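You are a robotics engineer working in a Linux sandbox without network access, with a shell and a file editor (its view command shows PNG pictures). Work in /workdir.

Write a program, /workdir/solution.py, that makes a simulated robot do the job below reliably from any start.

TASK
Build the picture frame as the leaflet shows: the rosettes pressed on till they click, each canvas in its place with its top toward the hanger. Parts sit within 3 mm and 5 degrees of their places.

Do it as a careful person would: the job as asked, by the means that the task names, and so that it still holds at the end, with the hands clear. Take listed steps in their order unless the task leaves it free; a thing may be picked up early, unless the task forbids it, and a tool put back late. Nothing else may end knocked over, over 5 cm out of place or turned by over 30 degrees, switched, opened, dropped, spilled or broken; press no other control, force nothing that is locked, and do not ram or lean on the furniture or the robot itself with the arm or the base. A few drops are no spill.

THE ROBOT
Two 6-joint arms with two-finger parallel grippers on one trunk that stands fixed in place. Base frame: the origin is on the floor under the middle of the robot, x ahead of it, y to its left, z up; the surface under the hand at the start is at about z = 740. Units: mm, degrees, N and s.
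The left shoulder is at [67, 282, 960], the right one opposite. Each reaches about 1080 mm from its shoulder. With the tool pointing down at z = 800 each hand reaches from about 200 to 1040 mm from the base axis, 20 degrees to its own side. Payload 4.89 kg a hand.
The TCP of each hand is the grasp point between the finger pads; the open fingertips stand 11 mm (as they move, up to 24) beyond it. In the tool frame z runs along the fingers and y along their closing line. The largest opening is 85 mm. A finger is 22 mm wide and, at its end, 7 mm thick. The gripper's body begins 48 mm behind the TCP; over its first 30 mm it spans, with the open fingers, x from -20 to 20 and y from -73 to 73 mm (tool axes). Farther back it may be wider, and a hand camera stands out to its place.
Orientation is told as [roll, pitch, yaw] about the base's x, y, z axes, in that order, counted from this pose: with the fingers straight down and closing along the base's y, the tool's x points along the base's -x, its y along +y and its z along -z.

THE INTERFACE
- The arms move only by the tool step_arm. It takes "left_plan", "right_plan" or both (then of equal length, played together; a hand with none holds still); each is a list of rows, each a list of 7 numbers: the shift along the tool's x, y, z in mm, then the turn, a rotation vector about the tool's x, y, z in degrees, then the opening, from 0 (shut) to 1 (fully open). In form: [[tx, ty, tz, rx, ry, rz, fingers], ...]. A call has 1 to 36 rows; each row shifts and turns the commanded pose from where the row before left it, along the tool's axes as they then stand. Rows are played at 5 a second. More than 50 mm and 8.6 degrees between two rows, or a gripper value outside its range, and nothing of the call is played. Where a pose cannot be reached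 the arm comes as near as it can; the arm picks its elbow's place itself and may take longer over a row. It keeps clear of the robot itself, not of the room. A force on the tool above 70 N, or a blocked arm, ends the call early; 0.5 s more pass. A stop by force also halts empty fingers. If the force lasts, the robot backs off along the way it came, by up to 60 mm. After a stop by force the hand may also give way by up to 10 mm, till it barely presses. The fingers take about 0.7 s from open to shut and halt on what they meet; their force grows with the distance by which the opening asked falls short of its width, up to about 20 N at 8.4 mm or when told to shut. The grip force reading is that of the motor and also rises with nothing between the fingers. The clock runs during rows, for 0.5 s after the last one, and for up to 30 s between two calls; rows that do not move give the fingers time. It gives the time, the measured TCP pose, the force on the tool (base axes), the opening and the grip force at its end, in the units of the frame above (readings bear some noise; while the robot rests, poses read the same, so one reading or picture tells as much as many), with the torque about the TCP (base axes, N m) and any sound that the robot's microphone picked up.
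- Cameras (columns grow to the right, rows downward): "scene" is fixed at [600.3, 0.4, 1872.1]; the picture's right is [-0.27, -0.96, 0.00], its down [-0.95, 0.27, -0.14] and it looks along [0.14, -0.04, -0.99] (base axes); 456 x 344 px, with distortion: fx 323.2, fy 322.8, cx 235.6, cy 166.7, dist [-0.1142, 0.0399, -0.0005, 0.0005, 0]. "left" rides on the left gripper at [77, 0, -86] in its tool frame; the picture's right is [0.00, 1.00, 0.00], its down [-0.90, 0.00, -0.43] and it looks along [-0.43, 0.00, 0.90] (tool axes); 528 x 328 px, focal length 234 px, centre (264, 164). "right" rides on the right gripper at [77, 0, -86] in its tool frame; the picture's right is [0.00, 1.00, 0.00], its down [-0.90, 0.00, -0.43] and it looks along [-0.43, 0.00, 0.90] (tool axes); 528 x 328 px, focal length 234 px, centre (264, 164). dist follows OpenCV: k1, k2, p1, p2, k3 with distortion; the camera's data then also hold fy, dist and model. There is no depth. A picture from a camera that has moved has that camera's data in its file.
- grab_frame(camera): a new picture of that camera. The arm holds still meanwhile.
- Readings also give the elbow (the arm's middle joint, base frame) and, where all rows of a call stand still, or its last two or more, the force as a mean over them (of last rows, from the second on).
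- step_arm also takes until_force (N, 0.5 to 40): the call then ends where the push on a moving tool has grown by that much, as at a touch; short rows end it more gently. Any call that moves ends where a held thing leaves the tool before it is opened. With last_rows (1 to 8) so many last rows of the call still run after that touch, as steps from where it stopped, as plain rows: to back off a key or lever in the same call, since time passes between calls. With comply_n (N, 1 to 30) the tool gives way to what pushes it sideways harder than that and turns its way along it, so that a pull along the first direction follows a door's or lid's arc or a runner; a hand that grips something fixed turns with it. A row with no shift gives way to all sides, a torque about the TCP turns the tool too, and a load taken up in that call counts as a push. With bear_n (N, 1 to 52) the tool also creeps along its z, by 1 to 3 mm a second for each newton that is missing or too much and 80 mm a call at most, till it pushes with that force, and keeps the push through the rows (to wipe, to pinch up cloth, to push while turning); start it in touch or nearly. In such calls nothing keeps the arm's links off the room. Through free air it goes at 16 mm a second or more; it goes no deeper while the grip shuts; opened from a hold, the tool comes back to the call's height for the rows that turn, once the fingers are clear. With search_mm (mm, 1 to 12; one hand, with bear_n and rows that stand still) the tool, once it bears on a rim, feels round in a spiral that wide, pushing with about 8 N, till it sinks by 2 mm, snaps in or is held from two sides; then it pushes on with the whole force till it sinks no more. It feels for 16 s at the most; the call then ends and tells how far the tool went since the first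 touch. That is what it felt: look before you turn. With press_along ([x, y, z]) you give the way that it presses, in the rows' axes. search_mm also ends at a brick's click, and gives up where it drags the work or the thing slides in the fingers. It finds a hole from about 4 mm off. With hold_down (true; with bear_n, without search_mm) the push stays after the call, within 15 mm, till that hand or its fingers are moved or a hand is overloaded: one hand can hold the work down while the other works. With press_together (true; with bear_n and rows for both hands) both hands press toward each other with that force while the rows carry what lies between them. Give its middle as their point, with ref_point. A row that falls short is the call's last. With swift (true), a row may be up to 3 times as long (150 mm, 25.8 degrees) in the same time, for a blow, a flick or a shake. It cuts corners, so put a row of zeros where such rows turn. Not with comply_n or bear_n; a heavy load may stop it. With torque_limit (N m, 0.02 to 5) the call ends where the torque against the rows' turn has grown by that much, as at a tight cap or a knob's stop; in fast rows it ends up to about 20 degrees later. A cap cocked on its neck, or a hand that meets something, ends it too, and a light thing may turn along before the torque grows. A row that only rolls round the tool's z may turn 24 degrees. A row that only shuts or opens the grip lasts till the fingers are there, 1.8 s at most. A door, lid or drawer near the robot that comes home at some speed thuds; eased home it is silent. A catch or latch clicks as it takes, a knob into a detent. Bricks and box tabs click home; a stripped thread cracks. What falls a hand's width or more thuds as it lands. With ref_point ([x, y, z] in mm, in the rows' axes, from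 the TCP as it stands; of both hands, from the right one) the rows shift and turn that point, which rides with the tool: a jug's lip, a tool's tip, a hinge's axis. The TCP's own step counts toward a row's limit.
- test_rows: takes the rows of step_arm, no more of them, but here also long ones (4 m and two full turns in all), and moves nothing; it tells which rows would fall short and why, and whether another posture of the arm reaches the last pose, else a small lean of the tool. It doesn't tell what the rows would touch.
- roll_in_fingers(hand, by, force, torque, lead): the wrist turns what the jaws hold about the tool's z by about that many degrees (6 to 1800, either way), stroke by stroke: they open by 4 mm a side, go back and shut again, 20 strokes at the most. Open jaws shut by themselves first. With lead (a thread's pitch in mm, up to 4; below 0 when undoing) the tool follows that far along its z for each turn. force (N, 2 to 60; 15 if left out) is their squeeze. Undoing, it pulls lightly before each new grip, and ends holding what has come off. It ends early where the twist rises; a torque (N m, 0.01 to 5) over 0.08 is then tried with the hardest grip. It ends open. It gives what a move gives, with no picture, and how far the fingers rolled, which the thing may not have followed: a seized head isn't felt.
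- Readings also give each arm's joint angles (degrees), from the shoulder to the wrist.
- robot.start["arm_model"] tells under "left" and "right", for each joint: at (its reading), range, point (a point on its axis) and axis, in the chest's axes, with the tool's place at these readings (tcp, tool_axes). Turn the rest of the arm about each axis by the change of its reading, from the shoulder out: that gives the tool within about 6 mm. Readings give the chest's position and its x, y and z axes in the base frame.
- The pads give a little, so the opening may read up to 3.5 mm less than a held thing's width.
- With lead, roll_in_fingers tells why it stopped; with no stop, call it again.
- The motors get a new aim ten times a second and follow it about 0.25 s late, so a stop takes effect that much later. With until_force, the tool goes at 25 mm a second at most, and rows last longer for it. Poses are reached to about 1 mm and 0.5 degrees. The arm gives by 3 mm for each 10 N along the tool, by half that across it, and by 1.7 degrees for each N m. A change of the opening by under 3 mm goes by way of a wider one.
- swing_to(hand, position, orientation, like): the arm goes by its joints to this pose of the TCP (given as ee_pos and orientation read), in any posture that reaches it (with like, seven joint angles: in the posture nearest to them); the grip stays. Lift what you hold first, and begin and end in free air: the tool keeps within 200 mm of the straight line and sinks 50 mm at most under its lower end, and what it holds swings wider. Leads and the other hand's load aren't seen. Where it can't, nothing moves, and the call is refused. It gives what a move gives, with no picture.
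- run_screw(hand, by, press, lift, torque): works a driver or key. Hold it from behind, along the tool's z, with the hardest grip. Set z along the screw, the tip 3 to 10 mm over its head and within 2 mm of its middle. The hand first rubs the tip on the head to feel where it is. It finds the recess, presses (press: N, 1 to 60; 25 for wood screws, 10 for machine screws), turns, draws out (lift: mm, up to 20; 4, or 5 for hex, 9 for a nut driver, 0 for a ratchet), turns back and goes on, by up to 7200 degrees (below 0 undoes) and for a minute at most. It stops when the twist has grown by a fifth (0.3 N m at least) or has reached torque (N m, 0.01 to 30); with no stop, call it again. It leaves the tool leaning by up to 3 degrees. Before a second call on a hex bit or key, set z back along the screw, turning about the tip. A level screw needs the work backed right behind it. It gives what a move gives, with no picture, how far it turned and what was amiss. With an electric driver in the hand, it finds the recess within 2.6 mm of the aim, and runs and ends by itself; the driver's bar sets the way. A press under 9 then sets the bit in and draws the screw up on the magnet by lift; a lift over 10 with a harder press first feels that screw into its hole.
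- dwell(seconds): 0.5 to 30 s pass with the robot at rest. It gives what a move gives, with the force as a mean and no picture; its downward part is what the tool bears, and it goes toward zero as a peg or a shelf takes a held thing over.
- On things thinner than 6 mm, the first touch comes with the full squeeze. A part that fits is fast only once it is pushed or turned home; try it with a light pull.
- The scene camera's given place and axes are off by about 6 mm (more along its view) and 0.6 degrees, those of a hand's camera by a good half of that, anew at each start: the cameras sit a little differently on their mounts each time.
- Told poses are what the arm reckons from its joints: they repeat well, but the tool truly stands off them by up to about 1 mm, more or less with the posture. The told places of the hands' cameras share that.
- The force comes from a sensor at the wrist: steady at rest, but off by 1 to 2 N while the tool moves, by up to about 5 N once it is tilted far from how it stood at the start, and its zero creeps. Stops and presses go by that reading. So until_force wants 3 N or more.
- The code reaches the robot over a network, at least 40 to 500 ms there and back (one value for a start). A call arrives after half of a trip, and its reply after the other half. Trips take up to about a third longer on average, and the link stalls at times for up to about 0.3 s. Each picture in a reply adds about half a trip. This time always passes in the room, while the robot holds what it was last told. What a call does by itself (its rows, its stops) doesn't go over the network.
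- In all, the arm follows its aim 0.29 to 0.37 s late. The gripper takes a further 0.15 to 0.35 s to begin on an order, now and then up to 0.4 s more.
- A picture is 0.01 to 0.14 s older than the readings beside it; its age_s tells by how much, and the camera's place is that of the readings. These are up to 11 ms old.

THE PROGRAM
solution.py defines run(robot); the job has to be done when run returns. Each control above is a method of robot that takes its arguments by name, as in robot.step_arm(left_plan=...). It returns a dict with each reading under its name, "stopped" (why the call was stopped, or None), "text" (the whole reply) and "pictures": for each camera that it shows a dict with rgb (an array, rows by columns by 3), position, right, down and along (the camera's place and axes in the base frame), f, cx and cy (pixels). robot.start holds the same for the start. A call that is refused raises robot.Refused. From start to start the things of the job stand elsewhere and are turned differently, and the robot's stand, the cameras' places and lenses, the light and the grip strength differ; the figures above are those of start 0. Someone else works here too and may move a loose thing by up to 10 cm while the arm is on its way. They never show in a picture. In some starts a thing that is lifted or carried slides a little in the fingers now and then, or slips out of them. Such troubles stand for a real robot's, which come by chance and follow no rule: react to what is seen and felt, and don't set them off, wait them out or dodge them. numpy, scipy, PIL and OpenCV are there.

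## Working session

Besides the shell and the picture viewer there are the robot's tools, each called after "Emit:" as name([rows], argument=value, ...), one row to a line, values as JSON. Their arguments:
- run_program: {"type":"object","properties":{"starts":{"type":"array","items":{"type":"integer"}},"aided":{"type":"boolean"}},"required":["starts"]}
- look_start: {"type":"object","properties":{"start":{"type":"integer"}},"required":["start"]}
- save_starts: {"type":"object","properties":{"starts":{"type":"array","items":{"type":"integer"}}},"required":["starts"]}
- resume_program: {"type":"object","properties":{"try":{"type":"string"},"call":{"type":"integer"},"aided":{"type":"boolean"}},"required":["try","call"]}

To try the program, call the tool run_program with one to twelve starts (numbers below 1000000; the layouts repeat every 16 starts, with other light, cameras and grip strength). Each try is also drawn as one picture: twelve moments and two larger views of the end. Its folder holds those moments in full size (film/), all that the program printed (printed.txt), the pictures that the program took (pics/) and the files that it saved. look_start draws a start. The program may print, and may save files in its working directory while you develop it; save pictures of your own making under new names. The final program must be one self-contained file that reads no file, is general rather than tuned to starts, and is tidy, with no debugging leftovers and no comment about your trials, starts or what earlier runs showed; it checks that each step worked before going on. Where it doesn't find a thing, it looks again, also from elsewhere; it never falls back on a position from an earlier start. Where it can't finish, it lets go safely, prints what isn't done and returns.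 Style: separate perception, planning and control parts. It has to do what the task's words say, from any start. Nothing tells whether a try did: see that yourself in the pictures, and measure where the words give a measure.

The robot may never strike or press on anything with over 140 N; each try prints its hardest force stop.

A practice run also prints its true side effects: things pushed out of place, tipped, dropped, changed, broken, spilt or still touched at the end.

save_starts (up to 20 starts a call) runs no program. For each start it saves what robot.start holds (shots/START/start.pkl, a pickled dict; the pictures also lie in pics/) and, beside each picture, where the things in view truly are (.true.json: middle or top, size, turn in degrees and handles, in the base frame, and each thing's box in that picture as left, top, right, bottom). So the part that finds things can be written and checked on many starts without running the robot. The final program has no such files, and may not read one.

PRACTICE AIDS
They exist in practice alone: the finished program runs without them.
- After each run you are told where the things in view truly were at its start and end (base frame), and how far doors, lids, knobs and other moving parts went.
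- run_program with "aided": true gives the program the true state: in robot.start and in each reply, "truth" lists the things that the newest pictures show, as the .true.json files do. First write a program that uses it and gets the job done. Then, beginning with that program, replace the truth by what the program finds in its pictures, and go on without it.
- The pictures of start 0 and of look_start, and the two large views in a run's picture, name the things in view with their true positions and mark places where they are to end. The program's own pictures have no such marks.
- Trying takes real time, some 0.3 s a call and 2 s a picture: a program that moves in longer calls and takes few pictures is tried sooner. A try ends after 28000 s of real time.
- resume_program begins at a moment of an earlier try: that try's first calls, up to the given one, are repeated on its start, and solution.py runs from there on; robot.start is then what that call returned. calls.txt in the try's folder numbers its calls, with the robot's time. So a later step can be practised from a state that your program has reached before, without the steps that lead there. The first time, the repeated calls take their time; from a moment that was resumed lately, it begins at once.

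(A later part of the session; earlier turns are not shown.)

```bash
cd /workdir && cat src/a_geometry.py src/b_kit.py
```

```text
"""Builds the gallery picture frame of the leaflet with two arms and their hand cameras.

Sections: geometry, the kit, perception, planning, control, the job.
Units are mm, degrees and N. A pose is a 4 x 4 matrix in the base frame unless named otherwise.
"""
import itertools
from collections import Counter
from dataclasses import dataclass, field, replace
from functools import cache, cached_property, lru_cache

import cv2
import numpy as np
from scipy.optimize import least_squares, linear_sum_assignment
from scipy.spatial.transform import Rotation
from scipy.special import ndtr

# ======================================================================================
# Geometry
# ======================================================================================

UP = np.array([0.0, 0.0, 1.0])
TOOL_DOWN = np.diag([-1.0, 1.0, -1.0])


def turn(axis, degrees):
    """Rotation about the axis 'x', 'y' or 'z'."""
    c, s = np.cos(np.radians(degrees)), np.sin(np.radians(degrees))
    i, j = {"x": (1, 2), "y": (2, 0), "z": (0, 1)}[axis]
    rotation = np.eye(3)
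    rotation[i, i], rotation[i, j], rotation[j, i], rotation[j, j] = c, -s, s, c
    return rotation


def pose(position=(0, 0, 0), rotation=None):
    result = np.eye(4)
    result[:3, 3] = position
    if rotation is not None:
        result[:3, :3] = rotation
    return result


def level(x, y, z, yaw=0.0):
    """Pose of something that lies level."""
    return pose((x, y, z), turn("z", yaw))


def raised(place, height):
    return pose((0, 0, height)) @ place


def inverse(place):
    return pose(-place[:3, :3].T @ place[:3, 3], place[:3, :3].T)


def apply(place, points):
    return np.asarray(points, float) @ place[:3, :3].T + place[:3, 3]


def twist(vector):
    """Pose from a shift and a rotation vector."""
    return pose(vector[:3], cv2.Rodrigues(np.radians(np.asarray(vector[3:6], float)))[0])


def twists(vectors):
    """The same for many vectors."""
    result = np.tile(np.eye(4), (len(vectors), 1, 1))
    result[:, :3, 3], result[:, :3, :3] = vectors[:, :3], Rotation.from_rotvec(vectors[:, 3:], degrees=True).as_matrix()
    return result


def untwist(place):
    return np.r_[place[:3, 3], Rotation.from_matrix(place[:3, :3]).as_rotvec(degrees=True)]


def yaw_of(place):
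    return np.degrees(np.arctan2(place[1, 0], place[0, 0]))


def tilt_of(place):
    return np.degrees(np.arccos(np.clip(place[2, 2], -1, 1)))


def wrap(angle, period=360.0):
    return (angle + period / 2) % period - period / 2


def distance(first, second):
    """Level distance between two poses."""
    return float(np.hypot(*(first[:2, 3] - second[:2, 3])))


def angle_between(first, second):
    return float(np.linalg.norm(untwist(inverse(first) @ second)[3:]))


def circle(radius, count):
    angle = np.arange(count) * 2 * np.pi / count
    return radius * np.c_[np.cos(angle), np.sin(angle), np.zeros(count)]


def corners_of(boxes):
    return np.array([corner for low, high in boxes for corner in itertools.product(*zip(low, high))])


def within(points, boxes, margin=0.0):
    """For each point, whether it lies in one of the boxes."""
    return ((points[:, None] > boxes[:, 0] - margin) & (points[:, None] < boxes[:, 1] + margin)).all(2).any(1)


def first_hits(origins, ways, boxes, margin=0.0):
    """For each ray, after how many times its way it meets the first of the boxes; infinite if never."""
    ways = np.where(abs(ways) < 1e-9, 1e-9, ways)[:, None]
    first = (boxes[:, 0] - margin - origins[..., None, :]) / ways
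    second = (boxes[:, 1] + margin - origins[..., None, :]) / ways
    enter, leave = np.minimum(first, second).max(2), np.maximum(first, second).min(2)
    return np.where(leave > np.maximum(enter, 0), enter, np.inf).min(1)


def rays_blocked(eye, points, boxes, margin):
    """For each point, whether one of the boxes lies between it and the eye, or holds it."""
    return first_hits(points, eye - points, boxes, margin) < 1


class Shape:
    """A rigid body as boxes (for occlusion and clearance), as points along its edges and as patches of colour."""

    def __init__(self, spacing=2.5):
        self.spacing = spacing
        self.samples = []
        self.solids = []
        self.patches = []       # from above: (colour, x, y, half length, half width or None if round)
        self.picture = None     # on its top, with pixels of 2.5 mm

    def edge(self, start, end, normal, other_normal, crease=True, warm_side=0):
        """An edge between two faces. A crease also shows when both of them face the camera.

        warm_side is 1 if, seen from outside, the colour to its left is the warmer, -1 if the colder, else 0.
        """
        start, end = np.array(start, float), np.array(end, float)
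        length = np.linalg.norm(end - start)
        count = max(1, round(length / self.spacing))
        for share in (np.arange(count) + 0.5) / count:
            self.samples.append(np.r_[start + share * (end - start), (end - start) / length,
                                      normal, other_normal, crease, warm_side])

    def marking(self, points, facing=UP, warm_side=0):
        """A line on a level face."""
        for start, end in zip(points[:-1], points[1:]):
            self.edge(start, end, facing, facing, warm_side=warm_side)

    def hole(self, x, z, facing, radius=3.6):
        """The rim of a hole for a peg."""
        self.marking(circle(radius, 16)[np.arange(17) % 16] + (x, 0, z), facing)

    def prism(self, profile, near, far, crease=True):
        """An anticlockwise (x, z) profile drawn out along y."""
        profile = np.array(profile, float)
        run = np.roll(profile, -1, 0) - profile
        normals = np.c_[run[:, 1], np.zeros(len(run)), -run[:, 0]] / np.hypot(*run.T)[:, None]
        for (x, z), (dx, dz), normal, before in zip(profile, run, normals, np.roll(normals, 1, 0)):
            self.edge((x, near, z), (x, far, z), before, normal, crease)
            self.edge((x, near, z), (x + dx, near, z + dz), normal, (0, -1, 0), crease)
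            self.edge((x, far, z), (x + dx, far, z + dz), normal, (0, 1, 0), crease)

    def block(self, low, high, crease=True):
        profile = [(low[0], low[2]), (high[0], low[2]), (high[0], high[2]), (low[0], high[2])]
        self.prism(profile, low[1], high[1], crease)
        self.solids.append((low, high))

    def lathe(self, centre, profile, facets, lobes=0.0, creases=()):
        """A (radius, z) profile swept round an upright axis, with eight lobes of that relative height."""
        angle = np.arange(facets) * 2 * np.pi / facets
        swell = 1 + lobes * (1 - np.cos(8 * angle)) / 2
        rings = np.array([np.c_[centre[0] + r * swell * np.cos(angle), centre[1] + r * swell * np.sin(angle),
                                np.full(facets, z)] for r, z in profile])
        sides = np.cross(np.roll(rings, -1, 1)[:-1] - rings[:-1], rings[1:] - rings[:-1])
        sides /= np.linalg.norm(sides, axis=2, keepdims=True)
        faces = np.concatenate([np.tile(-UP, (1, facets, 1)), sides, np.tile(UP, (1, facets, 1))])
        for j, i in itertools.product(range(len(profile)), range(facets)):
            self.edge(rings[j, i], rings[j, (i + 1) % facets], faces[j, i], faces[j + 1, i], j in creases)
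            if j + 1 < len(profile):
                self.edge(rings[j, i], rings[j + 1, i], faces[j + 1, i - 1], faces[j + 1, i], False)

    def moved(self, place):
        """The same body in another frame, all in its main colour."""
        shape, table = Shape(), np.array(self.samples)
        directions = [table[:, first:first + 3] @ place[:3, :3].T for first in (3, 6, 9)]
        shape.samples = np.hstack([apply(place, table[:, :3]), *directions, table[:, 12:]])
        shape.solids = np.sort(apply(place, self.boxes), axis=1)
        shape.patches = [(self.patches[0][0], 0, 0, 500, 500)]
        return shape

    @cached_property
    def edges(self):
        """Points, tangents, the normals of the two faces, the crease flags and the warm sides."""
        table = np.array(self.samples)
        return table[:, 0:3], table[:, 3:6], table[:, 6:9], table[:, 9:12], table[:, 12] > 0, table[:, 13]

    @cached_property
    def boxes(self):
        return np.array(self.solids, float)

    @cached_property
    def corners(self):
        return corners_of([(self.boxes[:, 0].min(0), self.boxes[:, 1].max(0))])


# ======================================================================================
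# The kit: its parts and where the leaflet puts them
# ======================================================================================
# A part's own frame lies in the middle of its underside, x along its length. The y axis of
# the board points to the hanger, and that of a canvas to the top of its picture.

TABLE_Z = 740.0
BOARD_TOP, PAD_TOP, PEG_TOP = 7.55, 10.3, 29.0
PEG_X, PEG_Y = 127.55, 67.7
CELL_X, CELL_Y = 79.7, 29.85
RAIL_HALF_WIDTH, RAIL_HEIGHT = 11.55, 13.7
DIVIDER_HALF_WIDTH, DIVIDER_HEIGHT, NOTCH_HALF_WIDTH = 4.0, 12.65, 4.55
CANVAS_HEIGHT, CANVAS_RELEASE, CANVAS_END_GRIPS = 17.4, 3.2, (-21, 21)
HANGER = (0.0, 97.0, 4.0)
PEGS = list(itertools.product((-PEG_X, PEG_X), (-PEG_Y, PEG_Y)))
CELLS = list(itertools.product((-CELL_X, 0.0, CELL_X), (-CELL_Y, CELL_Y)))

GREEN, WOOD, PAD, BROWN = (135, 170, 130), (187, 171, 109), (53, 56, 44), (105, 72, 39)
GOLD, WHITE, HOLE = (155, 124, 28), (194, 196, 164), (35, 22, 12)

#MOTIFS#


def motif_picture(name):
    """The picture on a canvas as an array whose rows run along its y axis."""
    palette, *rows = MOTIFS[name].split()
    colours = np.frombuffer(bytes.fromhex(palette), np.uint8).reshape(-1, 3)
    digits = np.array([int(digit, 16) for digit in "".join(rows)])
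    return colours[digits.reshape(20, 28)[::-1]].astype(np.float32)


@dataclass(eq=False)
class Kind:
    """What is known about one sort of part."""
    name: str
    shape: Shape
    size: tuple             # length, width, height
    symmetry: float = 180   # the smallest turn that leaves it the same
    grips: tuple = ()       # where to hold it: (shift along x, yaw of the tool, width between the pads)
    tip_height: float = 4.5  # of the fingertips over its underside
    landmarks: tuple = ()   # points that fix it lengthwise; the hand's camera must see one of them
    motif: str = None
    entry_height: float = RAIL_HEIGHT  # over its seat, from where it may touch pegs or walls
    release_height: float = 0.0  # over its seat, where the fingers have no room to take it all the way
    mounted: tuple = ()     # (shape, pose) of what has been fitted to it
    righted: "Kind" = None  # if this is a part on its side or back: what it is after one turn toward upright
    stance: np.ndarray = field(default_factory=pose)    # the frame of the upright part in this one

    @property
    def upright(self):
        return self.righted.upright if self.righted else self


def make_board():
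    shape = Shape(3.0)
    shape.block((-139.12, -79.3, 0), (139.12, 79.3, BOARD_TOP))
    for x, y in CELLS:
        shape.block((x - 35, y - 25, BOARD_TOP), (x + 35, y + 25, PAD_TOP), crease=False)
    for x, y in PEGS:
        shape.lathe((x, y), [(3, BOARD_TOP), (3, PEG_TOP - 2), (1.8, PEG_TOP)], 12)
        shape.solids.append(((x - 2.1, y - 2.1, BOARD_TOP), (x + 2.1, y + 2.1, PEG_TOP)))
    shape.patches = [(WOOD, 0, 0, 139.12, 79.3)] + [(PAD, x, y, 35, 25) for x, y in CELLS]
    return Kind("board", shape, (278.3, 158.6, BOARD_TOP))


def make_rail(name, hole, lap_below, shifts):
    end, body = hole + 12.0, hole - 12.55
    w, h, lap = RAIL_HALF_WIDTH, RAIL_HEIGHT, 6.5 if lap_below else 7.4
    shape = Shape()
    if lap_below:
        right = [(end, 0), (end, lap), (body, lap), (body, h)]
    else:
        right = [(body, 0), (body, lap), (end, lap), (end, h)]
    shape.prism(right + [(-x, z) for x, z in reversed(right)], -w, w)
    shape.solids = [((-body, -w, 0), (body, w, h)),
                    ((-end, -w, 0 if lap_below else lap), (end, w, lap if lap_below else h))]
    face = lap if lap_below else h
    shape.patches = [(BROWN, 0, 0, end, w)]
    for side in (-1, 1):
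        shape.hole(side * hole, face, UP)
        shape.hole(side * hole, 0 if lap_below else lap, -UP)
        for border in (-1, 1):
            y = side * 8.03 + border * 0.88
            shape.marking([(-body, y, h + 0.3), (body, y, h + 0.3)], warm_side=-border)
        shape.patches += [(GOLD, 0, side * 8, body, 1.0), (HOLE, side * hole, 0, 3.5, None)]
    grips = tuple((x, yaw, 2 * w) for x in shifts for yaw in (0, 180))
    return Kind(name, shape, (2 * end, 2 * w, h), grips=grips, landmarks=((-hole, 0, face), (hole, 0, face)),
                entry_height=PEG_TOP - BOARD_TOP - (0 if lap_below else lap))


def make_divider(name, end, notches, open_above, shifts):
    w, h, n = DIVIDER_HALF_WIDTH, DIVIDER_HEIGHT, NOTCH_HALF_WIDTH
    rim = h if open_above else 0
    floor = 5.8 if open_above else h - 5.8
    cut = [point for x in notches for point in ((x - n, rim), (x - n, floor), (x + n, floor), (x + n, rim))]
    shape = Shape(2.0)
    if open_above:
        shape.prism([(-end, 0), (end, 0), (end, h)] + cut[::-1] + [(-end, h)], -w, w)
    else:
        shape.prism([(-end, 0)] + cut + [(end, 0), (end, h), (-end, h)], -w, w)
    stops = [-end] + [x + side * n for x in notches for side in (-1, 1)] + [end]
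    shape.solids = [((a, -w, 0), (b, w, h)) for a, b in zip(stops[::2], stops[1::2])]
    shape.solids.append(((-end, -w, 0 if open_above else floor), (end, w, floor if open_above else h)))
    marks = [-end, end] + (list(notches) if open_above else [])
    shape.patches = [(WHITE, 0, 0, end, w + 1)]
    grips = tuple((x, yaw, 2 * w) for x in shifts for yaw in (0, 180))
    return Kind(name, shape, (2 * end, 2 * w, h), grips=grips, landmarks=tuple((x, 0, h) for x in marks))


def rosette_shape(lobes):
    shape, core = Shape(), 11.0 / (1 + lobes / 2)
    shape.lathe((0, 0), [(core, 0), (core, 8.6), (core - 2.2, 11.0)], 32, lobes, creases=(1,))
    shape.hole(0, 0, -UP, 2.9)
    shape.solids = [((-10, -4, 0), (10, 4, 8.5)), ((-4, -10, 0), (4, 10, 8.5)),
                    ((-7.2, -7.2, 0), (7.2, 7.2, 8.5)), ((-3, -3, 0), (3, 3, 13.4))]
    shape.patches = [(GOLD, 0, 0, 12, None)]
    return shape


def make_rosette():
    return Kind("rosette", rosette_shape(0.098), (22.8, 22.8, 8.6), symmetry=45,
                grips=tuple((0, yaw, 22.3) for yaw in range(0, 360, 45)), tip_height=2.2,
                entry_height=PEG_TOP - BOARD_TOP - RAIL_HEIGHT)


def make_canvas(motif):
    shape = Shape(2.0)
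    shape.block((-35, -25, 0), (35, 25, CANVAS_HEIGHT))
    shape.patches, shape.picture = [(WHITE, 0, 0, 36, 26)], motif_picture(motif)
    grips = tuple((0, yaw, 70.0 if yaw % 180 else 50.0) for yaw in range(0, 360, 90))
    return Kind(motif + " canvas", shape, (70, 50, CANVAS_HEIGHT), symmetry=360, grips=grips, tip_height=9.0,
                motif=motif, release_height=CANVAS_RELEASE)


def make_overturned(righted, name, rotation):
    """A part that has fallen on another face, as a kind of its own."""
    kind = righted.upright
    shape = rosette_shape(0) if kind is ROSETTE else kind.shape
    points = shape.edges[0] @ rotation.T
    low, high = points.min(0), points.max(0)
    stance = pose((*-(low + high)[:2] / 2, -low[2]), rotation)
    shape, width = shape.moved(stance), high[1] - low[1]
    if kind is ROSETTE:
        shape.solids, width = [apply(stance, (0, 0, 5.5)) + np.outer((-1, 1), (3.5, 8, 3.5))], kind.grips[0][2]
    shifts = CANVAS_END_GRIPS if kind.motif else [x for x, yaw, _ in kind.grips if yaw == 0]
    return Kind(f"{kind.name} on its {name}", shape, tuple(high - low), symmetry=360, righted=righted, stance=stance,
                grips=tuple((x, yaw, width) for x in shifts for yaw in (0, 180)),
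                tip_height=max(1.5, high[2] - low[2] - 22))


@cache
def stances_of(kind):
    """The ways in which a part of that kind can come to lie, upright first."""
    axis, to_side, to_back = ("y", 84, 156) if kind is ROSETTE else ("x", 90, 180)
    side = make_overturned(kind, "side", turn(axis, to_side))
    return kind, side, make_overturned(side, "back", turn(axis, to_back))


BOARD = make_board()
LONG_RAIL = make_rail("long rail", PEG_X, True, (0, -25, 25, -40, 40, -50, 50, -60, 60, -75, 75, -95, 95))
SHORT_RAIL = make_rail("short rail", PEG_Y, False, (0, -20, 20, -40, 40))
ROSETTE = make_rosette()
LONG_DIVIDER = make_divider("long divider", 114.85, (-CELL_X / 2, CELL_X / 2), True, (0, -20, 20, -65, 65, -95, 95))
SHORT_DIVIDER = make_divider("short divider", 54.9, (0,), False, (0, -21, 21, -28, 28, -40, 40))
CANVASES = {motif: make_canvas(motif) for motif in MOTIFS}


@dataclass(eq=False)
class Slot:
    """A place on the board, in the board's frame, and the kind of part that belongs there."""
    kind: Kind
    seat: np.ndarray
    label: str


def canvas_slots(motifs, y):
    return [Slot(CANVASES[motif], level(x, y, PAD_TOP), motif + " canvas")
            for motif, x in zip(motifs, (-CELL_X, 0, CELL_X))]


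SIDES, ENDS = {-1: "left", 1: "right"}, {-1: "bottom", 1: "top"}
STEPS = [
    [Slot(LONG_RAIL, level(0, s * PEG_Y, BOARD_TOP), f"{ENDS[s]} rail") for s in ENDS],
    [Slot(SHORT_RAIL, level(s * PEG_X, 0, BOARD_TOP, 90), f"{SIDES[s]} rail") for s in SIDES],
    [Slot(ROSETTE, level(s * PEG_X, e * PEG_Y, BOARD_TOP + RAIL_HEIGHT), f"{ENDS[e]} {SIDES[s]} rosette")
     for s in SIDES for e in ENDS],
    [Slot(LONG_DIVIDER, level(0, 0, BOARD_TOP), "long divider")],
    [Slot(SHORT_DIVIDER, level(s * CELL_X / 2, 0, BOARD_TOP, 90), f"{SIDES[s]} short divider") for s in SIDES],
    canvas_slots(("hill", "palm", "sunflower"), CELL_Y) + canvas_slots(("harbour", "cat", "poppy"), -CELL_Y),
]
SLOTS = [slot for step in STEPS for slot in step]
SPINE = next(slot for slot in SLOTS if slot.kind is LONG_DIVIDER)


@dataclass(eq=False)
class Part:
    """One loose thing, where it was last seen."""
    kind: Kind
    place: np.ndarray
    score: float = 1.0
    doubtful: bool = True   # whether it may have fallen over, until it has been looked at closely

    @property
    def is_stray(self):
        """Whether it does not simply lie upright on the table."""
        return self.kind.righted is not None or self.place[2, 3] > TABLE_Z + 1 or tilt_of(self.place) > 1

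    def covers(self, other):
        """Whether the middle of the other lies within its outline."""
        return bool((abs(apply(inverse(self.place), other.place[:3, 3])[:2]) < np.divide(self.kind.size[:2], 2)).all())


@dataclass
class Leaflet:
    """It stands at the back of the table and leans backward."""
    foot: np.ndarray    # the middle of its lower edge, x toward the back
    HALF_WIDTH, SLOPE = 210.0, 0.5

    def hides(self, points):
        """Which points of the table it stands on or hides."""
        x, y, _ = np.moveaxis(apply(inverse(self.foot), points), -1, 0)
        return (x > -6) & (abs(y) < self.HALF_WIDTH + 8 + 0.4 * x)

    def depth_of(self, points):
        """How far the worst of some points has come too near to it; 0 if all are clear."""
        x, y, z = apply(inverse(self.foot), points).T
        return np.max(x - self.SLOPE * z + 5, where=abs(y) < self.HALF_WIDTH + 25, initial=0)


# --------------------------------------------------------------------------------------
# The hand
# --------------------------------------------------------------------------------------

MAX_OPENING = 85.0
FINGER_HALF_WIDTH, FINGER_THICKNESS = 11.0, 7.0
CAMERA_MOUNT = pose((76.8, 0, -85.75), turn("y", -25.486) @ turn("z", 90))


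def finger_length(gap):
    """How far the fingertips stand beyond the TCP."""
    return float(np.interp(gap, [0, 26, 42, 56, 71, 85], [24.1, 24.0, 22.5, 20.1, 16.4, 11.4]))


def hand_boxes(gap):
    """The gripper's body and fingers in the tool frame."""
    tip, inner = finger_length(gap), gap / 2
    finger = [((-FINGER_HALF_WIDTH, inner, tip - 40), (FINGER_HALF_WIDTH, inner + FINGER_THICKNESS, tip)),
              ((-8, inner, tip - 40), (8, inner + 13, tip - 15)),
              ((-14, inner, tip - 58), (14, inner + 28, tip - 38)),
              ((-20, inner, -90), (20, inner + 40, tip - 53))]
    mirrored = [((low[0], -high[1], low[2]), (high[0], -low[1], high[2])) for low, high in finger]
    return np.array([((-20, -45, -130), (20, 45, -59))] + finger + mirrored, float)
```

```bash
cd /workdir && sed -n 1,420p src/c_perception.py
```

```text
# ======================================================================================
# Perception
# ======================================================================================

GAMMA = 2.2
EDGE_TOLERANCE = 0.6    # by how many mm an edge may lie off and still count
WARMTH = np.array([1, 1, -1], np.float32)


@dataclass
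class Camera:
    """What has been learnt about one hand camera."""
    mount: np.ndarray               # its pose in the tool frame
    table_colour: np.ndarray = None

    def tints_of(self, colours):
        """The tints that it shows for things of these colours, the brightest of which may dazzle it."""
        return tints(np.minimum((colours + 12) * (self.table_colour + 12) / np.add(GREEN, 12) - 12, 255),
                     self.table_colour)


def sample(image, pixels, interpolation=cv2.INTER_LINEAR):
    return cv2.remap(image, np.asarray(pixels, np.float32), None, interpolation, borderMode=cv2.BORDER_REPLICATE)


def recent_property(method):
    """A property that is remembered for the last few objects only, to spare memory."""
    return property(lru_cache(maxsize=4)(method))


class View:
    """A picture of a hand camera with the state of that hand."""
    DIRECTIONS = 12

    def __init__(self, picture, camera, tool_position, gap):
        axes = Rotation.from_matrix(np.c_[picture["right"], picture["down"], picture["along"]]).as_matrix()
        self.tool = pose(tool_position, axes @ CAMERA_MOUNT[:3, :3].T)
        self.camera, self.gap = camera, gap
        self.rgb = picture["rgb"]
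        self.focal = picture["f"]
        self.centre = np.array([picture["cx"], picture["cy"]]) - 0.5
        self.size = np.array(self.rgb.shape[1::-1])

    @property
    def eye(self):
        return self.tool @ self.camera.mount

    @recent_property
    def smooth(self):
        return cv2.GaussianBlur(self.rgb.astype(np.float32), (0, 0), 0.7)

    @cached_property
    def exposure(self):
        return np.clip(np.percentile(self.smooth[..., 1], 80) / 170, 0.5, 1.2)

    @recent_property
    def light_gradients(self):
        """Gradients of the linear light, across and down. In these, blur does not shift an edge."""
        light = cv2.GaussianBlur((self.rgb.astype(np.float32) / 255) ** GAMMA, (0, 0), 0.7)
        return cv2.Scharr(light, -1, 1, 0) / 32, cv2.Scharr(light, -1, 0, 1) / 32

    @recent_property
    def gain(self):
        """Turns a step of linear light into one of grey levels, alike for dim and bright pictures."""
        grey = np.maximum(cv2.GaussianBlur(self.smooth, (0, 0), 2.0), 40) / 255
        return (255 / GAMMA / grey ** (GAMMA - 1) / self.exposure).astype(np.float32)

    @recent_property
    def edge_maps(self):
        """For each direction of an edge's normal, how much every pixel looks like such an edge.

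        The value is negative where the colours grow colder in that direction.
        """
        across, down = (cv2.Scharr(self.smooth, -1, *order) / (32 * self.exposure) for order in ((1, 0), (0, 1)))
        xx, xy, yy = (across * across).sum(2), (across * down).sum(2), (down * down).sum(2)
        warmer_across, warmer_down = across @ WARMTH, down @ WARMTH
        maps = np.empty((self.DIRECTIONS, *xx.shape), np.float16)
        for index, angle in enumerate(np.arange(self.DIRECTIONS) * np.pi / self.DIRECTIONS):
            c, s = np.float32(np.cos(angle)), np.float32(np.sin(angle))
            normal = np.sqrt(np.maximum(xx * c * c + 2 * xy * c * s + yy * s * s, 0))
            along = np.sqrt(np.maximum(xx + yy - normal ** 2, 0))
            strength = np.maximum(normal - along, 0)
            maps[index] = np.copysign(strength / (strength + 10), warmer_across * c + warmer_down * s)
        return maps

    def project(self, points, eye=None):
        local = apply(inverse(self.eye if eye is None else eye), points)
        return local[..., :2] / np.maximum(local[..., 2:], 1) * self.focal + self.centre

    def sees(self, points, occluders=(), border=5):
        """Which points lie in the picture, hidden neither by the hand nor by a (shape, pose) given."""
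        pixels = self.project(points)
        seen = ((pixels > border) & (pixels < self.size - 1 - border)).all(1)
        screens = [(hand_boxes(self.gap + 2.2), self.tool, 1.5)] + [(s.boxes, place, 0.8) for s, place in occluders]
        for boxes, place, margin in screens:
            back, left = inverse(place), np.flatnonzero(seen)
            seen[left] = ~rays_blocked(apply(back, self.eye[:3, 3]), apply(back, points[left]), boxes, margin)
        return seen

    def free_pixels(self):
        """A mask of the picture without its rim and without the hand."""
        free = np.zeros(self.size[::-1], np.uint8)
        free[2:-2, 2:-2] = 1
        for low, high in hand_boxes(self.gap):
            corners = apply(self.tool, corners_of([(low - 2, high + 2)]))
            corners = corners[apply(inverse(self.eye), corners)[:, 2] > 5]
            cv2.fillConvexPoly(free, cv2.convexHull(self.project(corners).astype(np.int32)), 0)
        return free

    def visible_edges(self, shape, place, occluders):
        """Points and tangents (base frame) and warm sides of the edges of a body that show in this picture."""
        points, tangents, normals, other_normals, creases, warm_sides = shape.edges
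        eye = apply(inverse(place), self.eye[:3, 3])
        front, other_front = ((n * (eye - points)).sum(1) > 0 for n in (normals, other_normals))
        index = np.flatnonzero((front != other_front) | (front & creases))
        index = index[~rays_blocked(eye, points[index], shape.boxes, -0.15)]
        index = index[self.sees(apply(place, points[index]), occluders)]
        return apply(place, points[index]), tangents[index] @ place[:3, :3].T, warm_sides[index]


class Outline:
    """The edges that a group of bodies should show in one view, and where the picture has them."""

    def __init__(self, view, bodies, occluders=()):
        self.view = view
        found = [view.visible_edges(shape, place, [*occluders, *bodies[:i], *bodies[i + 1:]])
                 for i, (shape, place) in enumerate(bodies)]
        self.points, tangents, self.warm_sides = (np.concatenate(column) for column in zip(*found))
        self.pixels = view.project(self.points)
        along = view.project(self.points + 0.3 * tangents) - self.pixels
        self.along = along / (np.linalg.norm(along, axis=1, keepdims=True) + 1e-9)
        self.normals = self.along[:, ::-1] * (1, -1)
        self.scale = view.focal / apply(inverse(view.eye), self.points)[:, 2]

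    def flow(self, frame):
        """How the points move in the picture for each of the six small motions in that frame."""
        steps = [frame @ twist(0.05 * unit) @ inverse(frame) for unit in np.eye(6)]
        return np.stack([(self.view.project(apply(step, self.points)) - self.pixels) / 0.05 for step in steps], 2)

    def jacobian(self, frame):
        return np.einsum("ki,kij->kj", self.normals, self.flow(frame))

    def edgeness(self, index, shifts):
        """How much the picture looks like their edge at some of the points, after each of many shifts (px)."""
        pixels = self.pixels[index, :, None].astype(np.float32) + shifts
        u, v = (np.clip(np.rint(pixels[:, i]).astype(np.int32), 0, self.view.size[i] - 1) for i in (0, 1))
        angle = np.arctan2(self.normals[index, 1], self.normals[index, 0])
        half_turns, direction = np.divmod(np.rint(angle / np.pi * View.DIRECTIONS).astype(int), View.DIRECTIONS)
        found = self.view.edge_maps[direction[:, None], v, u].astype(np.float32)
        wrong_way = found * (self.warm_sides[index] * (-1.0) ** half_turns).astype(np.float32)[:, None] < 0
        return np.where(wrong_way, 0, abs(found))

    def measure(self, reach):
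        """Offset (px) along the normal to the best edge within reach, and its strength."""
        offsets = np.arange(-reach - 1, reach + 1.01, 0.25)
        line = self.pixels[:, None] + offsets[:, None] * self.normals[:, None]
        slope = sum(sample(gradient, line + k * self.along[:, None], cv2.INTER_CUBIC) * weight[:, None, None]
                    for k in (-1, 0, 1) for gradient, weight in zip(self.view.light_gradients, self.normals.T)) / 3
        size = np.linalg.norm(slope * sample(self.view.gain, self.pixels[:, None]), axis=2)
        peaks = np.zeros_like(size)
        peaks[:, 2:-2] = size[:, 2:-2] * ((size[:, 2:-2] >= size[:, 1:-3]) & (size[:, 2:-2] > size[:, 3:-1]))
        peaks[slope @ WARMTH * self.warm_sides[:, None] < 0] = 0
        rows = np.arange(len(size))
        best = (peaks * np.exp(-0.5 * (offsets / reach) ** 2)).argmax(1)
        strength = peaks[rows, best]
        best = np.clip(best, 2, len(offsets) - 3)
        before, peak, after = (size[rows, best + k] for k in (-2, 0, 2))
        fraction = np.clip((before - after) / (2 * (before - 2 * peak + after) - 1e-9), -0.5, 0.5)
        return offsets[best] + 0.5 * fraction, strength


@dataclass
class Fit:
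    """A rigid correction of where some bodies were thought to be."""
    motion: np.ndarray
    support: float              # share of their edges that the pictures confirm, in the worst direction
    spread: np.ndarray = None   # standard errors in the frame of the fit


def shifted(bodies, motion):
    return [(shape, motion @ place) for shape, place in bodies]


def edge_weights(residuals, strength, noise):
    return np.clip((strength - 2) / 12, 0, 1) / (1 + (residuals / (2 * noise)) ** 2) / noise ** 2 / 3


def search_motion(outlines, frame, ranges):
    """The motion within the ranges that lays the outlines best on the edges of their pictures."""
    free = np.flatnonzero(ranges)
    flows = [outline.flow(frame)[..., free] for outline in outlines]
    across = [np.einsum("ki,kij->kj", o.normals, flow) ** 2 for o, flow in zip(outlines, flows)]
    total = np.vstack(across).sum(0) + 1e-9
    speed = np.sqrt((np.vstack(across) ** 2).sum(0) / total)
    counts = np.maximum(np.asarray(ranges)[free] * speed / 1.3, 1)
    counts *= min(1.0, (12000 / np.prod(2 * counts + 1)) ** (1 / len(free)))
    axes = [np.linspace(-1, 1, 2 * max(1, round(count)) + 1) for count in counts]
    shares = np.array(list(itertools.product(*axes)), np.float32)
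    grid = shares * np.asarray(ranges, np.float32)[free]
    score = -0.02 * len(free) * (shares ** 2).mean(1)
    stride = max(1, sum(len(o.points) for o in outlines) // 300)
    for outline, flow, squares in zip(outlines, flows, across):
        index = np.arange(0, len(flow), stride)
        for batch in np.array_split(index, len(index) // 30 + 1):
            found = outline.edgeness(batch, flow[batch].astype(np.float32) @ grid.T)
            score += stride * (squares[batch] / total).sum(1).astype(np.float32) @ found
    best = np.zeros(6)
    best[free] = grid[score.argmax()]
    return best


def fit_bodies(views, bodies, frame, ranges, spreads, occluders=()):
    """Moves a rigid group of (shape, pose) onto the pictures' edges.

    ranges says how far to search, and spreads how far it is likely to be off, for the three shifts
    and the three turns in the given frame.
    """
    def trace(vector):
        motion = frame @ twist(vector) @ inverse(frame)
        outlines = [Outline(view, shifted(bodies, motion), occluders) for view in views]
        return motion, [outline for outline in outlines if len(outline.points) > 5]

    vector = np.zeros(6)
    motion, outlines = trace(vector)
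    if outlines and np.any(ranges):
        vector = search_motion(outlines, frame, ranges)
    stiffness = np.diag(1 / np.square(spreads))
    for reach in (3.5, 2.5, 1.5, 1.5):
        motion, outlines = trace(vector)
        if not outlines:
            return Fit(np.eye(4), 0.0, np.asarray(spreads, float))
        jacobian = np.vstack([outline.jacobian(motion @ frame) for outline in outlines])
        offsets, strength = np.hstack([outline.measure(reach) for outline in outlines])
        step = np.zeros(6)
        for _ in range(4):
            weights = edge_weights(offsets - jacobian @ step, strength, max(0.3, reach / 5))
            hessian = jacobian.T @ (jacobian * weights[:, None]) + stiffness
            step = np.linalg.solve(hessian, jacobian.T @ (weights * offsets) - stiffness @ vector)
        vector = untwist(twist(vector) @ twist(step))
    scale = np.concatenate([outline.scale for outline in outlines])
    confirmed = (abs(offsets - jacobian @ step) < np.maximum(0.9, EDGE_TOLERANCE * scale)) & (strength > 3.5)
    squares = jacobian[:, np.asarray(spreads) >= 1.5] ** 2 + scale[:, None] ** 2 / len(scale)
    support = min([confirmed.mean(), *(confirmed @ squares / squares.sum(0))])
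    return Fit(frame @ twist(vector) @ inverse(frame), support, np.sqrt(np.diag(np.linalg.inv(hessian))))


def fit_lying(views, part, occluders=(), shift=6.0, swing=6.0, slide=0.0):
    """Refines a loose part in the plane that it lies in. Returns its pose and the support for it."""
    swing = min(swing, np.degrees(1.5 * shift / (part.kind.size[0] / 2)))
    if part.kind is ROSETTE:
        swing = ROSETTE.symmetry / 2
    fit = fit_bodies(views, [(part.kind.shape, part.place)], part.place, (max(shift, slide), shift, 0, 0, 0, swing),
                     (10, 10, 0.6, 0.02, 0.02, 30), occluders)
    moved = inverse(part.place) @ fit.motion @ part.place
    return part.place @ level(*moved[:2, 3], 0, yaw_of(moved)), fit.support


def sighting_slope(kind, held, width):
    """How aslant the hand's camera sees the best landmark of a held bar; infinite if it sees none well."""
    if not kind.landmarks:
        return 0.0
    points = apply(held, kind.landmarks)
    local, nudged = (apply(inverse(CAMERA_MOUNT), p) for p in (points, points + held[:3, 0]))
    rays, nudged_rays = local[:, :2] / local[:, 2:], nudged[:, :2] / nudged[:, 2:]
    seen = ((abs(rays) < (1.0, 0.62)).all(1) & (np.linalg.norm(nudged_rays - rays, axis=1) > 1 / 215)
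            & ~rays_blocked(CAMERA_MOUNT[:3, 3], points, hand_boxes(width), 1))
    sights = apply(inverse(held), CAMERA_MOUNT[:3, 3]) - kind.landmarks
    return np.where(seen, abs(sights[:, 0] / sights[:, 2]), np.inf).min()


def fit_held(view, kind, held, doubt, occluders=()):
    """Refines the pose of a part in the tool frame. It can only have slid and swung between the pads.

    With a doubt of zero it is taken to have kept its depth and pitch, which one picture shows least well.
    """
    place = view.tool @ held
    closing = view.tool[:3, 1]
    along = np.cross(closing, place[:3, 2])
    along /= np.linalg.norm(along)
    pinch = apply(view.tool, (0, 0, finger_length(view.gap) - 4))
    frame = pose(pinch, np.c_[along, closing, np.cross(along, closing)])
    slide = max(doubt, 1) * np.isfinite(sighting_slope(kind, held, view.gap))
    pitch = 0 if kind is ROSETTE else doubt * min(6.0, np.degrees(8 / kind.size[0]))
    ranges = (2.5 * slide, 0, 2.5 * doubt, 0, pitch, 0)
    spreads = (2 * slide + 0.02, 0.7, 0.12 + 1.5 * doubt, 0.3, 0.12 + pitch / 2, 5 if kind is ROSETTE else 0.7)
    fit = fit_bodies([view], [(kind.shape, place)], frame, ranges, spreads, occluders)
    return inverse(view.tool) @ fit.motion @ place, fit.support


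def track_held(view, kind, held, keen, occluders=()):
    """The pose of a part in the fingers and its support. If not keen, only a plain slide is believed."""
    firm, firm_support = fit_held(view, kind, held, 0, occluders)
    if firm_support > 0.7 and (kind is ROSETTE or not keen):
        return firm, firm_support
    fits = []
    for doubt in (1, 2) if kind is ROSETTE else (1, 2, 4):
        loose, support = fit_held(view, kind, held, doubt, occluders)
        unlikeliness = np.linalg.norm((loose - firm)[:3, 3]) if kind is ROSETTE else doubt - 1
        fits.append((loose, support - 0.03 * unlikeliness))
        if support > 0.75:
            break
    loose, support = max(fits, key=lambda fit: fit[1])
    slide = abs(apply(inverse(firm) @ loose, kind.shape.corners) - kind.shape.corners).max()
    if support > max(firm_support + 0.15, 0.5) or keen and slide > 2.5 and support > max(firm_support - 0.05, 0.5):
        return loose, support
    return firm, firm_support


def fit_frame(views, bodies, occluders=(), shift=4.0):
    """Refines the pose of the board, the first of the bodies, together with those that are on it."""
    board = bodies[0][1]
    frame = pose(np.r_[np.mean([view.tool[:2, 3] for view in views], 0), TABLE_Z])
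    flat = level(*board[:2, 3], TABLE_Z, yaw_of(board))
    fit = fit_bodies(views, shifted(bodies, flat @ inverse(board)), frame, (shift, shift, 1.2, 0, 0, shift / 3),
                     (4, 4, 0.3, 0.03, 0.03, 2), occluders)
    return fit.motion @ flat, fit.support


def fit_fitted(views, kind, place, occluders, play=2.0):
    """Refines a part that lies flat in its slot, within so many mm of a pose."""
    swing = ROSETTE.symmetry / 2 if kind is ROSETTE else np.degrees(1.5 * play / kind.size[0])
    ranges = np.array((play, play, 0, 0, 0, swing)) * (play > 1)
    fit = fit_bodies(views, [(kind.shape, place)], place, ranges, (play, play, 0.02, 0.01, 0.01, swing), occluders)
    return fit.motion @ place, fit.support


def calibrate(views, board):
    """Finds how a camera sits on its hand from its views of the board. Returns the board's pose or None."""
    camera = views[0].camera
    sightings = []
    for view in views:
        frame = pose(board[:3, 3], view.eye[:3, :3])
        seen = board
        for ranges in ((12, 12, 12, 0, 0, 0), (3, 3, 3, 0, 0, 2)):
            fit = fit_bodies([view], [(BOARD.shape, seen)], frame, ranges, (20, 20, 20, 1, 1, 3))
            seen = fit.motion @ seen
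        if fit.support > 0.45:
            sightings.append((view, seen))
    if len(sightings) < 4:
        return None
    relative = [inverse(view.eye) @ seen for view, seen in sightings]

    def misfit(vector):
        mount, place = CAMERA_MOUNT @ twist(vector[:6]), board @ twist(vector[6:])
        errors = [untwist(inverse(place) @ view.tool @ mount @ seen) / (0.2, 0.2, 0.3, 0.12, 0.12, 0.05)
                  for (view, _), seen in zip(sightings, relative)]
        upright = [(place[2, 3] - TABLE_Z) / 0.5, *np.degrees(place[:2, 2]) / 0.05]
        return np.r_[np.ravel(errors), upright, vector[:6] / (4, 4, 4, 0.5, 0.5, 0.5)]

    solution = least_squares(misfit, np.zeros(12), loss="soft_l1")
    if np.sqrt(np.mean(np.minimum(solution.fun ** 2, 100))) > 2.5:
        return None
    camera.mount = CAMERA_MOUNT @ twist(solution.x[:6])
    place = board @ twist(solution.x[6:])
    return level(*place[:3, 3], yaw_of(place))


# --------------------------------------------------------------------------------------
# Finding things by their colours
# --------------------------------------------------------------------------------------

def tints(colours, table_colour):
    """Brightness, redness and blueness against the table: alike in any light and camera."""
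    ratio = np.log((np.asarray(colours, np.float32) + 12) / (np.asarray(table_colour, np.float32) + 12))
    mix = np.array([[0.2, 1.5, 0], [0.3, -1.5, -0.7], [0.1, 0, 0.7]], np.float32)
    return ratio @ mix


def paint(colours, shape, x, y):
    """Paints in the colours that a shape shows from above at points of its own frame."""
    for colour, centre_x, centre_y, half_x, half_y in shape.patches:
        dx, dy = abs(x - centre_x), abs(y - centre_y)
        colours[np.hypot(dx, dy) <= half_x if half_y is None else (dx <= half_x) & (dy <= half_y)] = colour
    if shape.picture is not None:
        inside = (abs(x) < 34.9) & (abs(y) < 24.9)
        colours[inside] = sample(shape.picture, np.dstack([x + 33.75, y + 23.75]) / 2.5)[inside]


def look_from_above(kind, x, y):
    """The colours that a part on the table shows at a grid of points of its own frame."""
    colours = np.full((*x.shape, 3), GREEN, np.float32)
    for shape, place in ((kind.shape, pose()), *kind.mounted):
        local = apply(inverse(place), np.dstack([x, y, np.zeros_like(x)]))
        paint(colours, shape, local[..., 0], local[..., 1])
    return colours


def likeness(first, second):
    first, second = (a.reshape(-1, 3) - a.reshape(-1, 3).mean(0) for a in (first, second))
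    return float((first * second).sum() / (np.linalg.norm(first) * np.linalg.norm(second) + 1e-9))


def motif_match(view, kind, place, occluders=()):
    """How well a canvas' face shows its picture, and the same for what tells its top from its bottom."""
    x, y = np.meshgrid(np.arange(-31.25, 32, 2.5), np.arange(-21.25, 22, 2.5))
    points = apply(place, np.dstack([x, y, np.full_like(x, CANVAS_HEIGHT)]))
    visible = view.sees(points.reshape(-1, 3), occluders, border=1).reshape(x.shape)
    paired = visible & visible[::-1, ::-1]
    if paired.mean() < 0.3:
        return 0.0, 0.0
    blurred = cv2.GaussianBlur(view.smooth, (0, 0), 1.0)
    seen = tints(sample(blurred, view.project(points)), view.camera.table_colour)
    known = tints(look_from_above(kind, x, y), GREEN)
    even = known + known[::-1, ::-1]
    calm = 1 / (1 + sum(slope ** 2 for slope in np.gradient(even, axis=(0, 1))).sum(2, keepdims=True) / 0.1)
    lopsided = [(calm * (picture - picture[::-1, ::-1]))[paired] for picture in (seen, known)]
    return likeness(seen[visible], known[visible]), likeness(*lopsided)


def hanger_side(views, board):
    """Above zero if the brass ring lies on the board's +y side, below if on the other."""
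    angle = np.radians(np.arange(20, 161, 10))
    evidence = []
    for side in (1, -1):
        peaks = []
        for view in views:
            ring = np.stack([np.c_[r * np.cos(angle), side * (HANGER[1] - 10 + r * np.sin(angle)),
                                   np.full(len(angle), HANGER[2])] for r in np.arange(7, 18)])
            points = apply(board, ring)
            if view.sees(points.reshape(-1, 3)).all():
```

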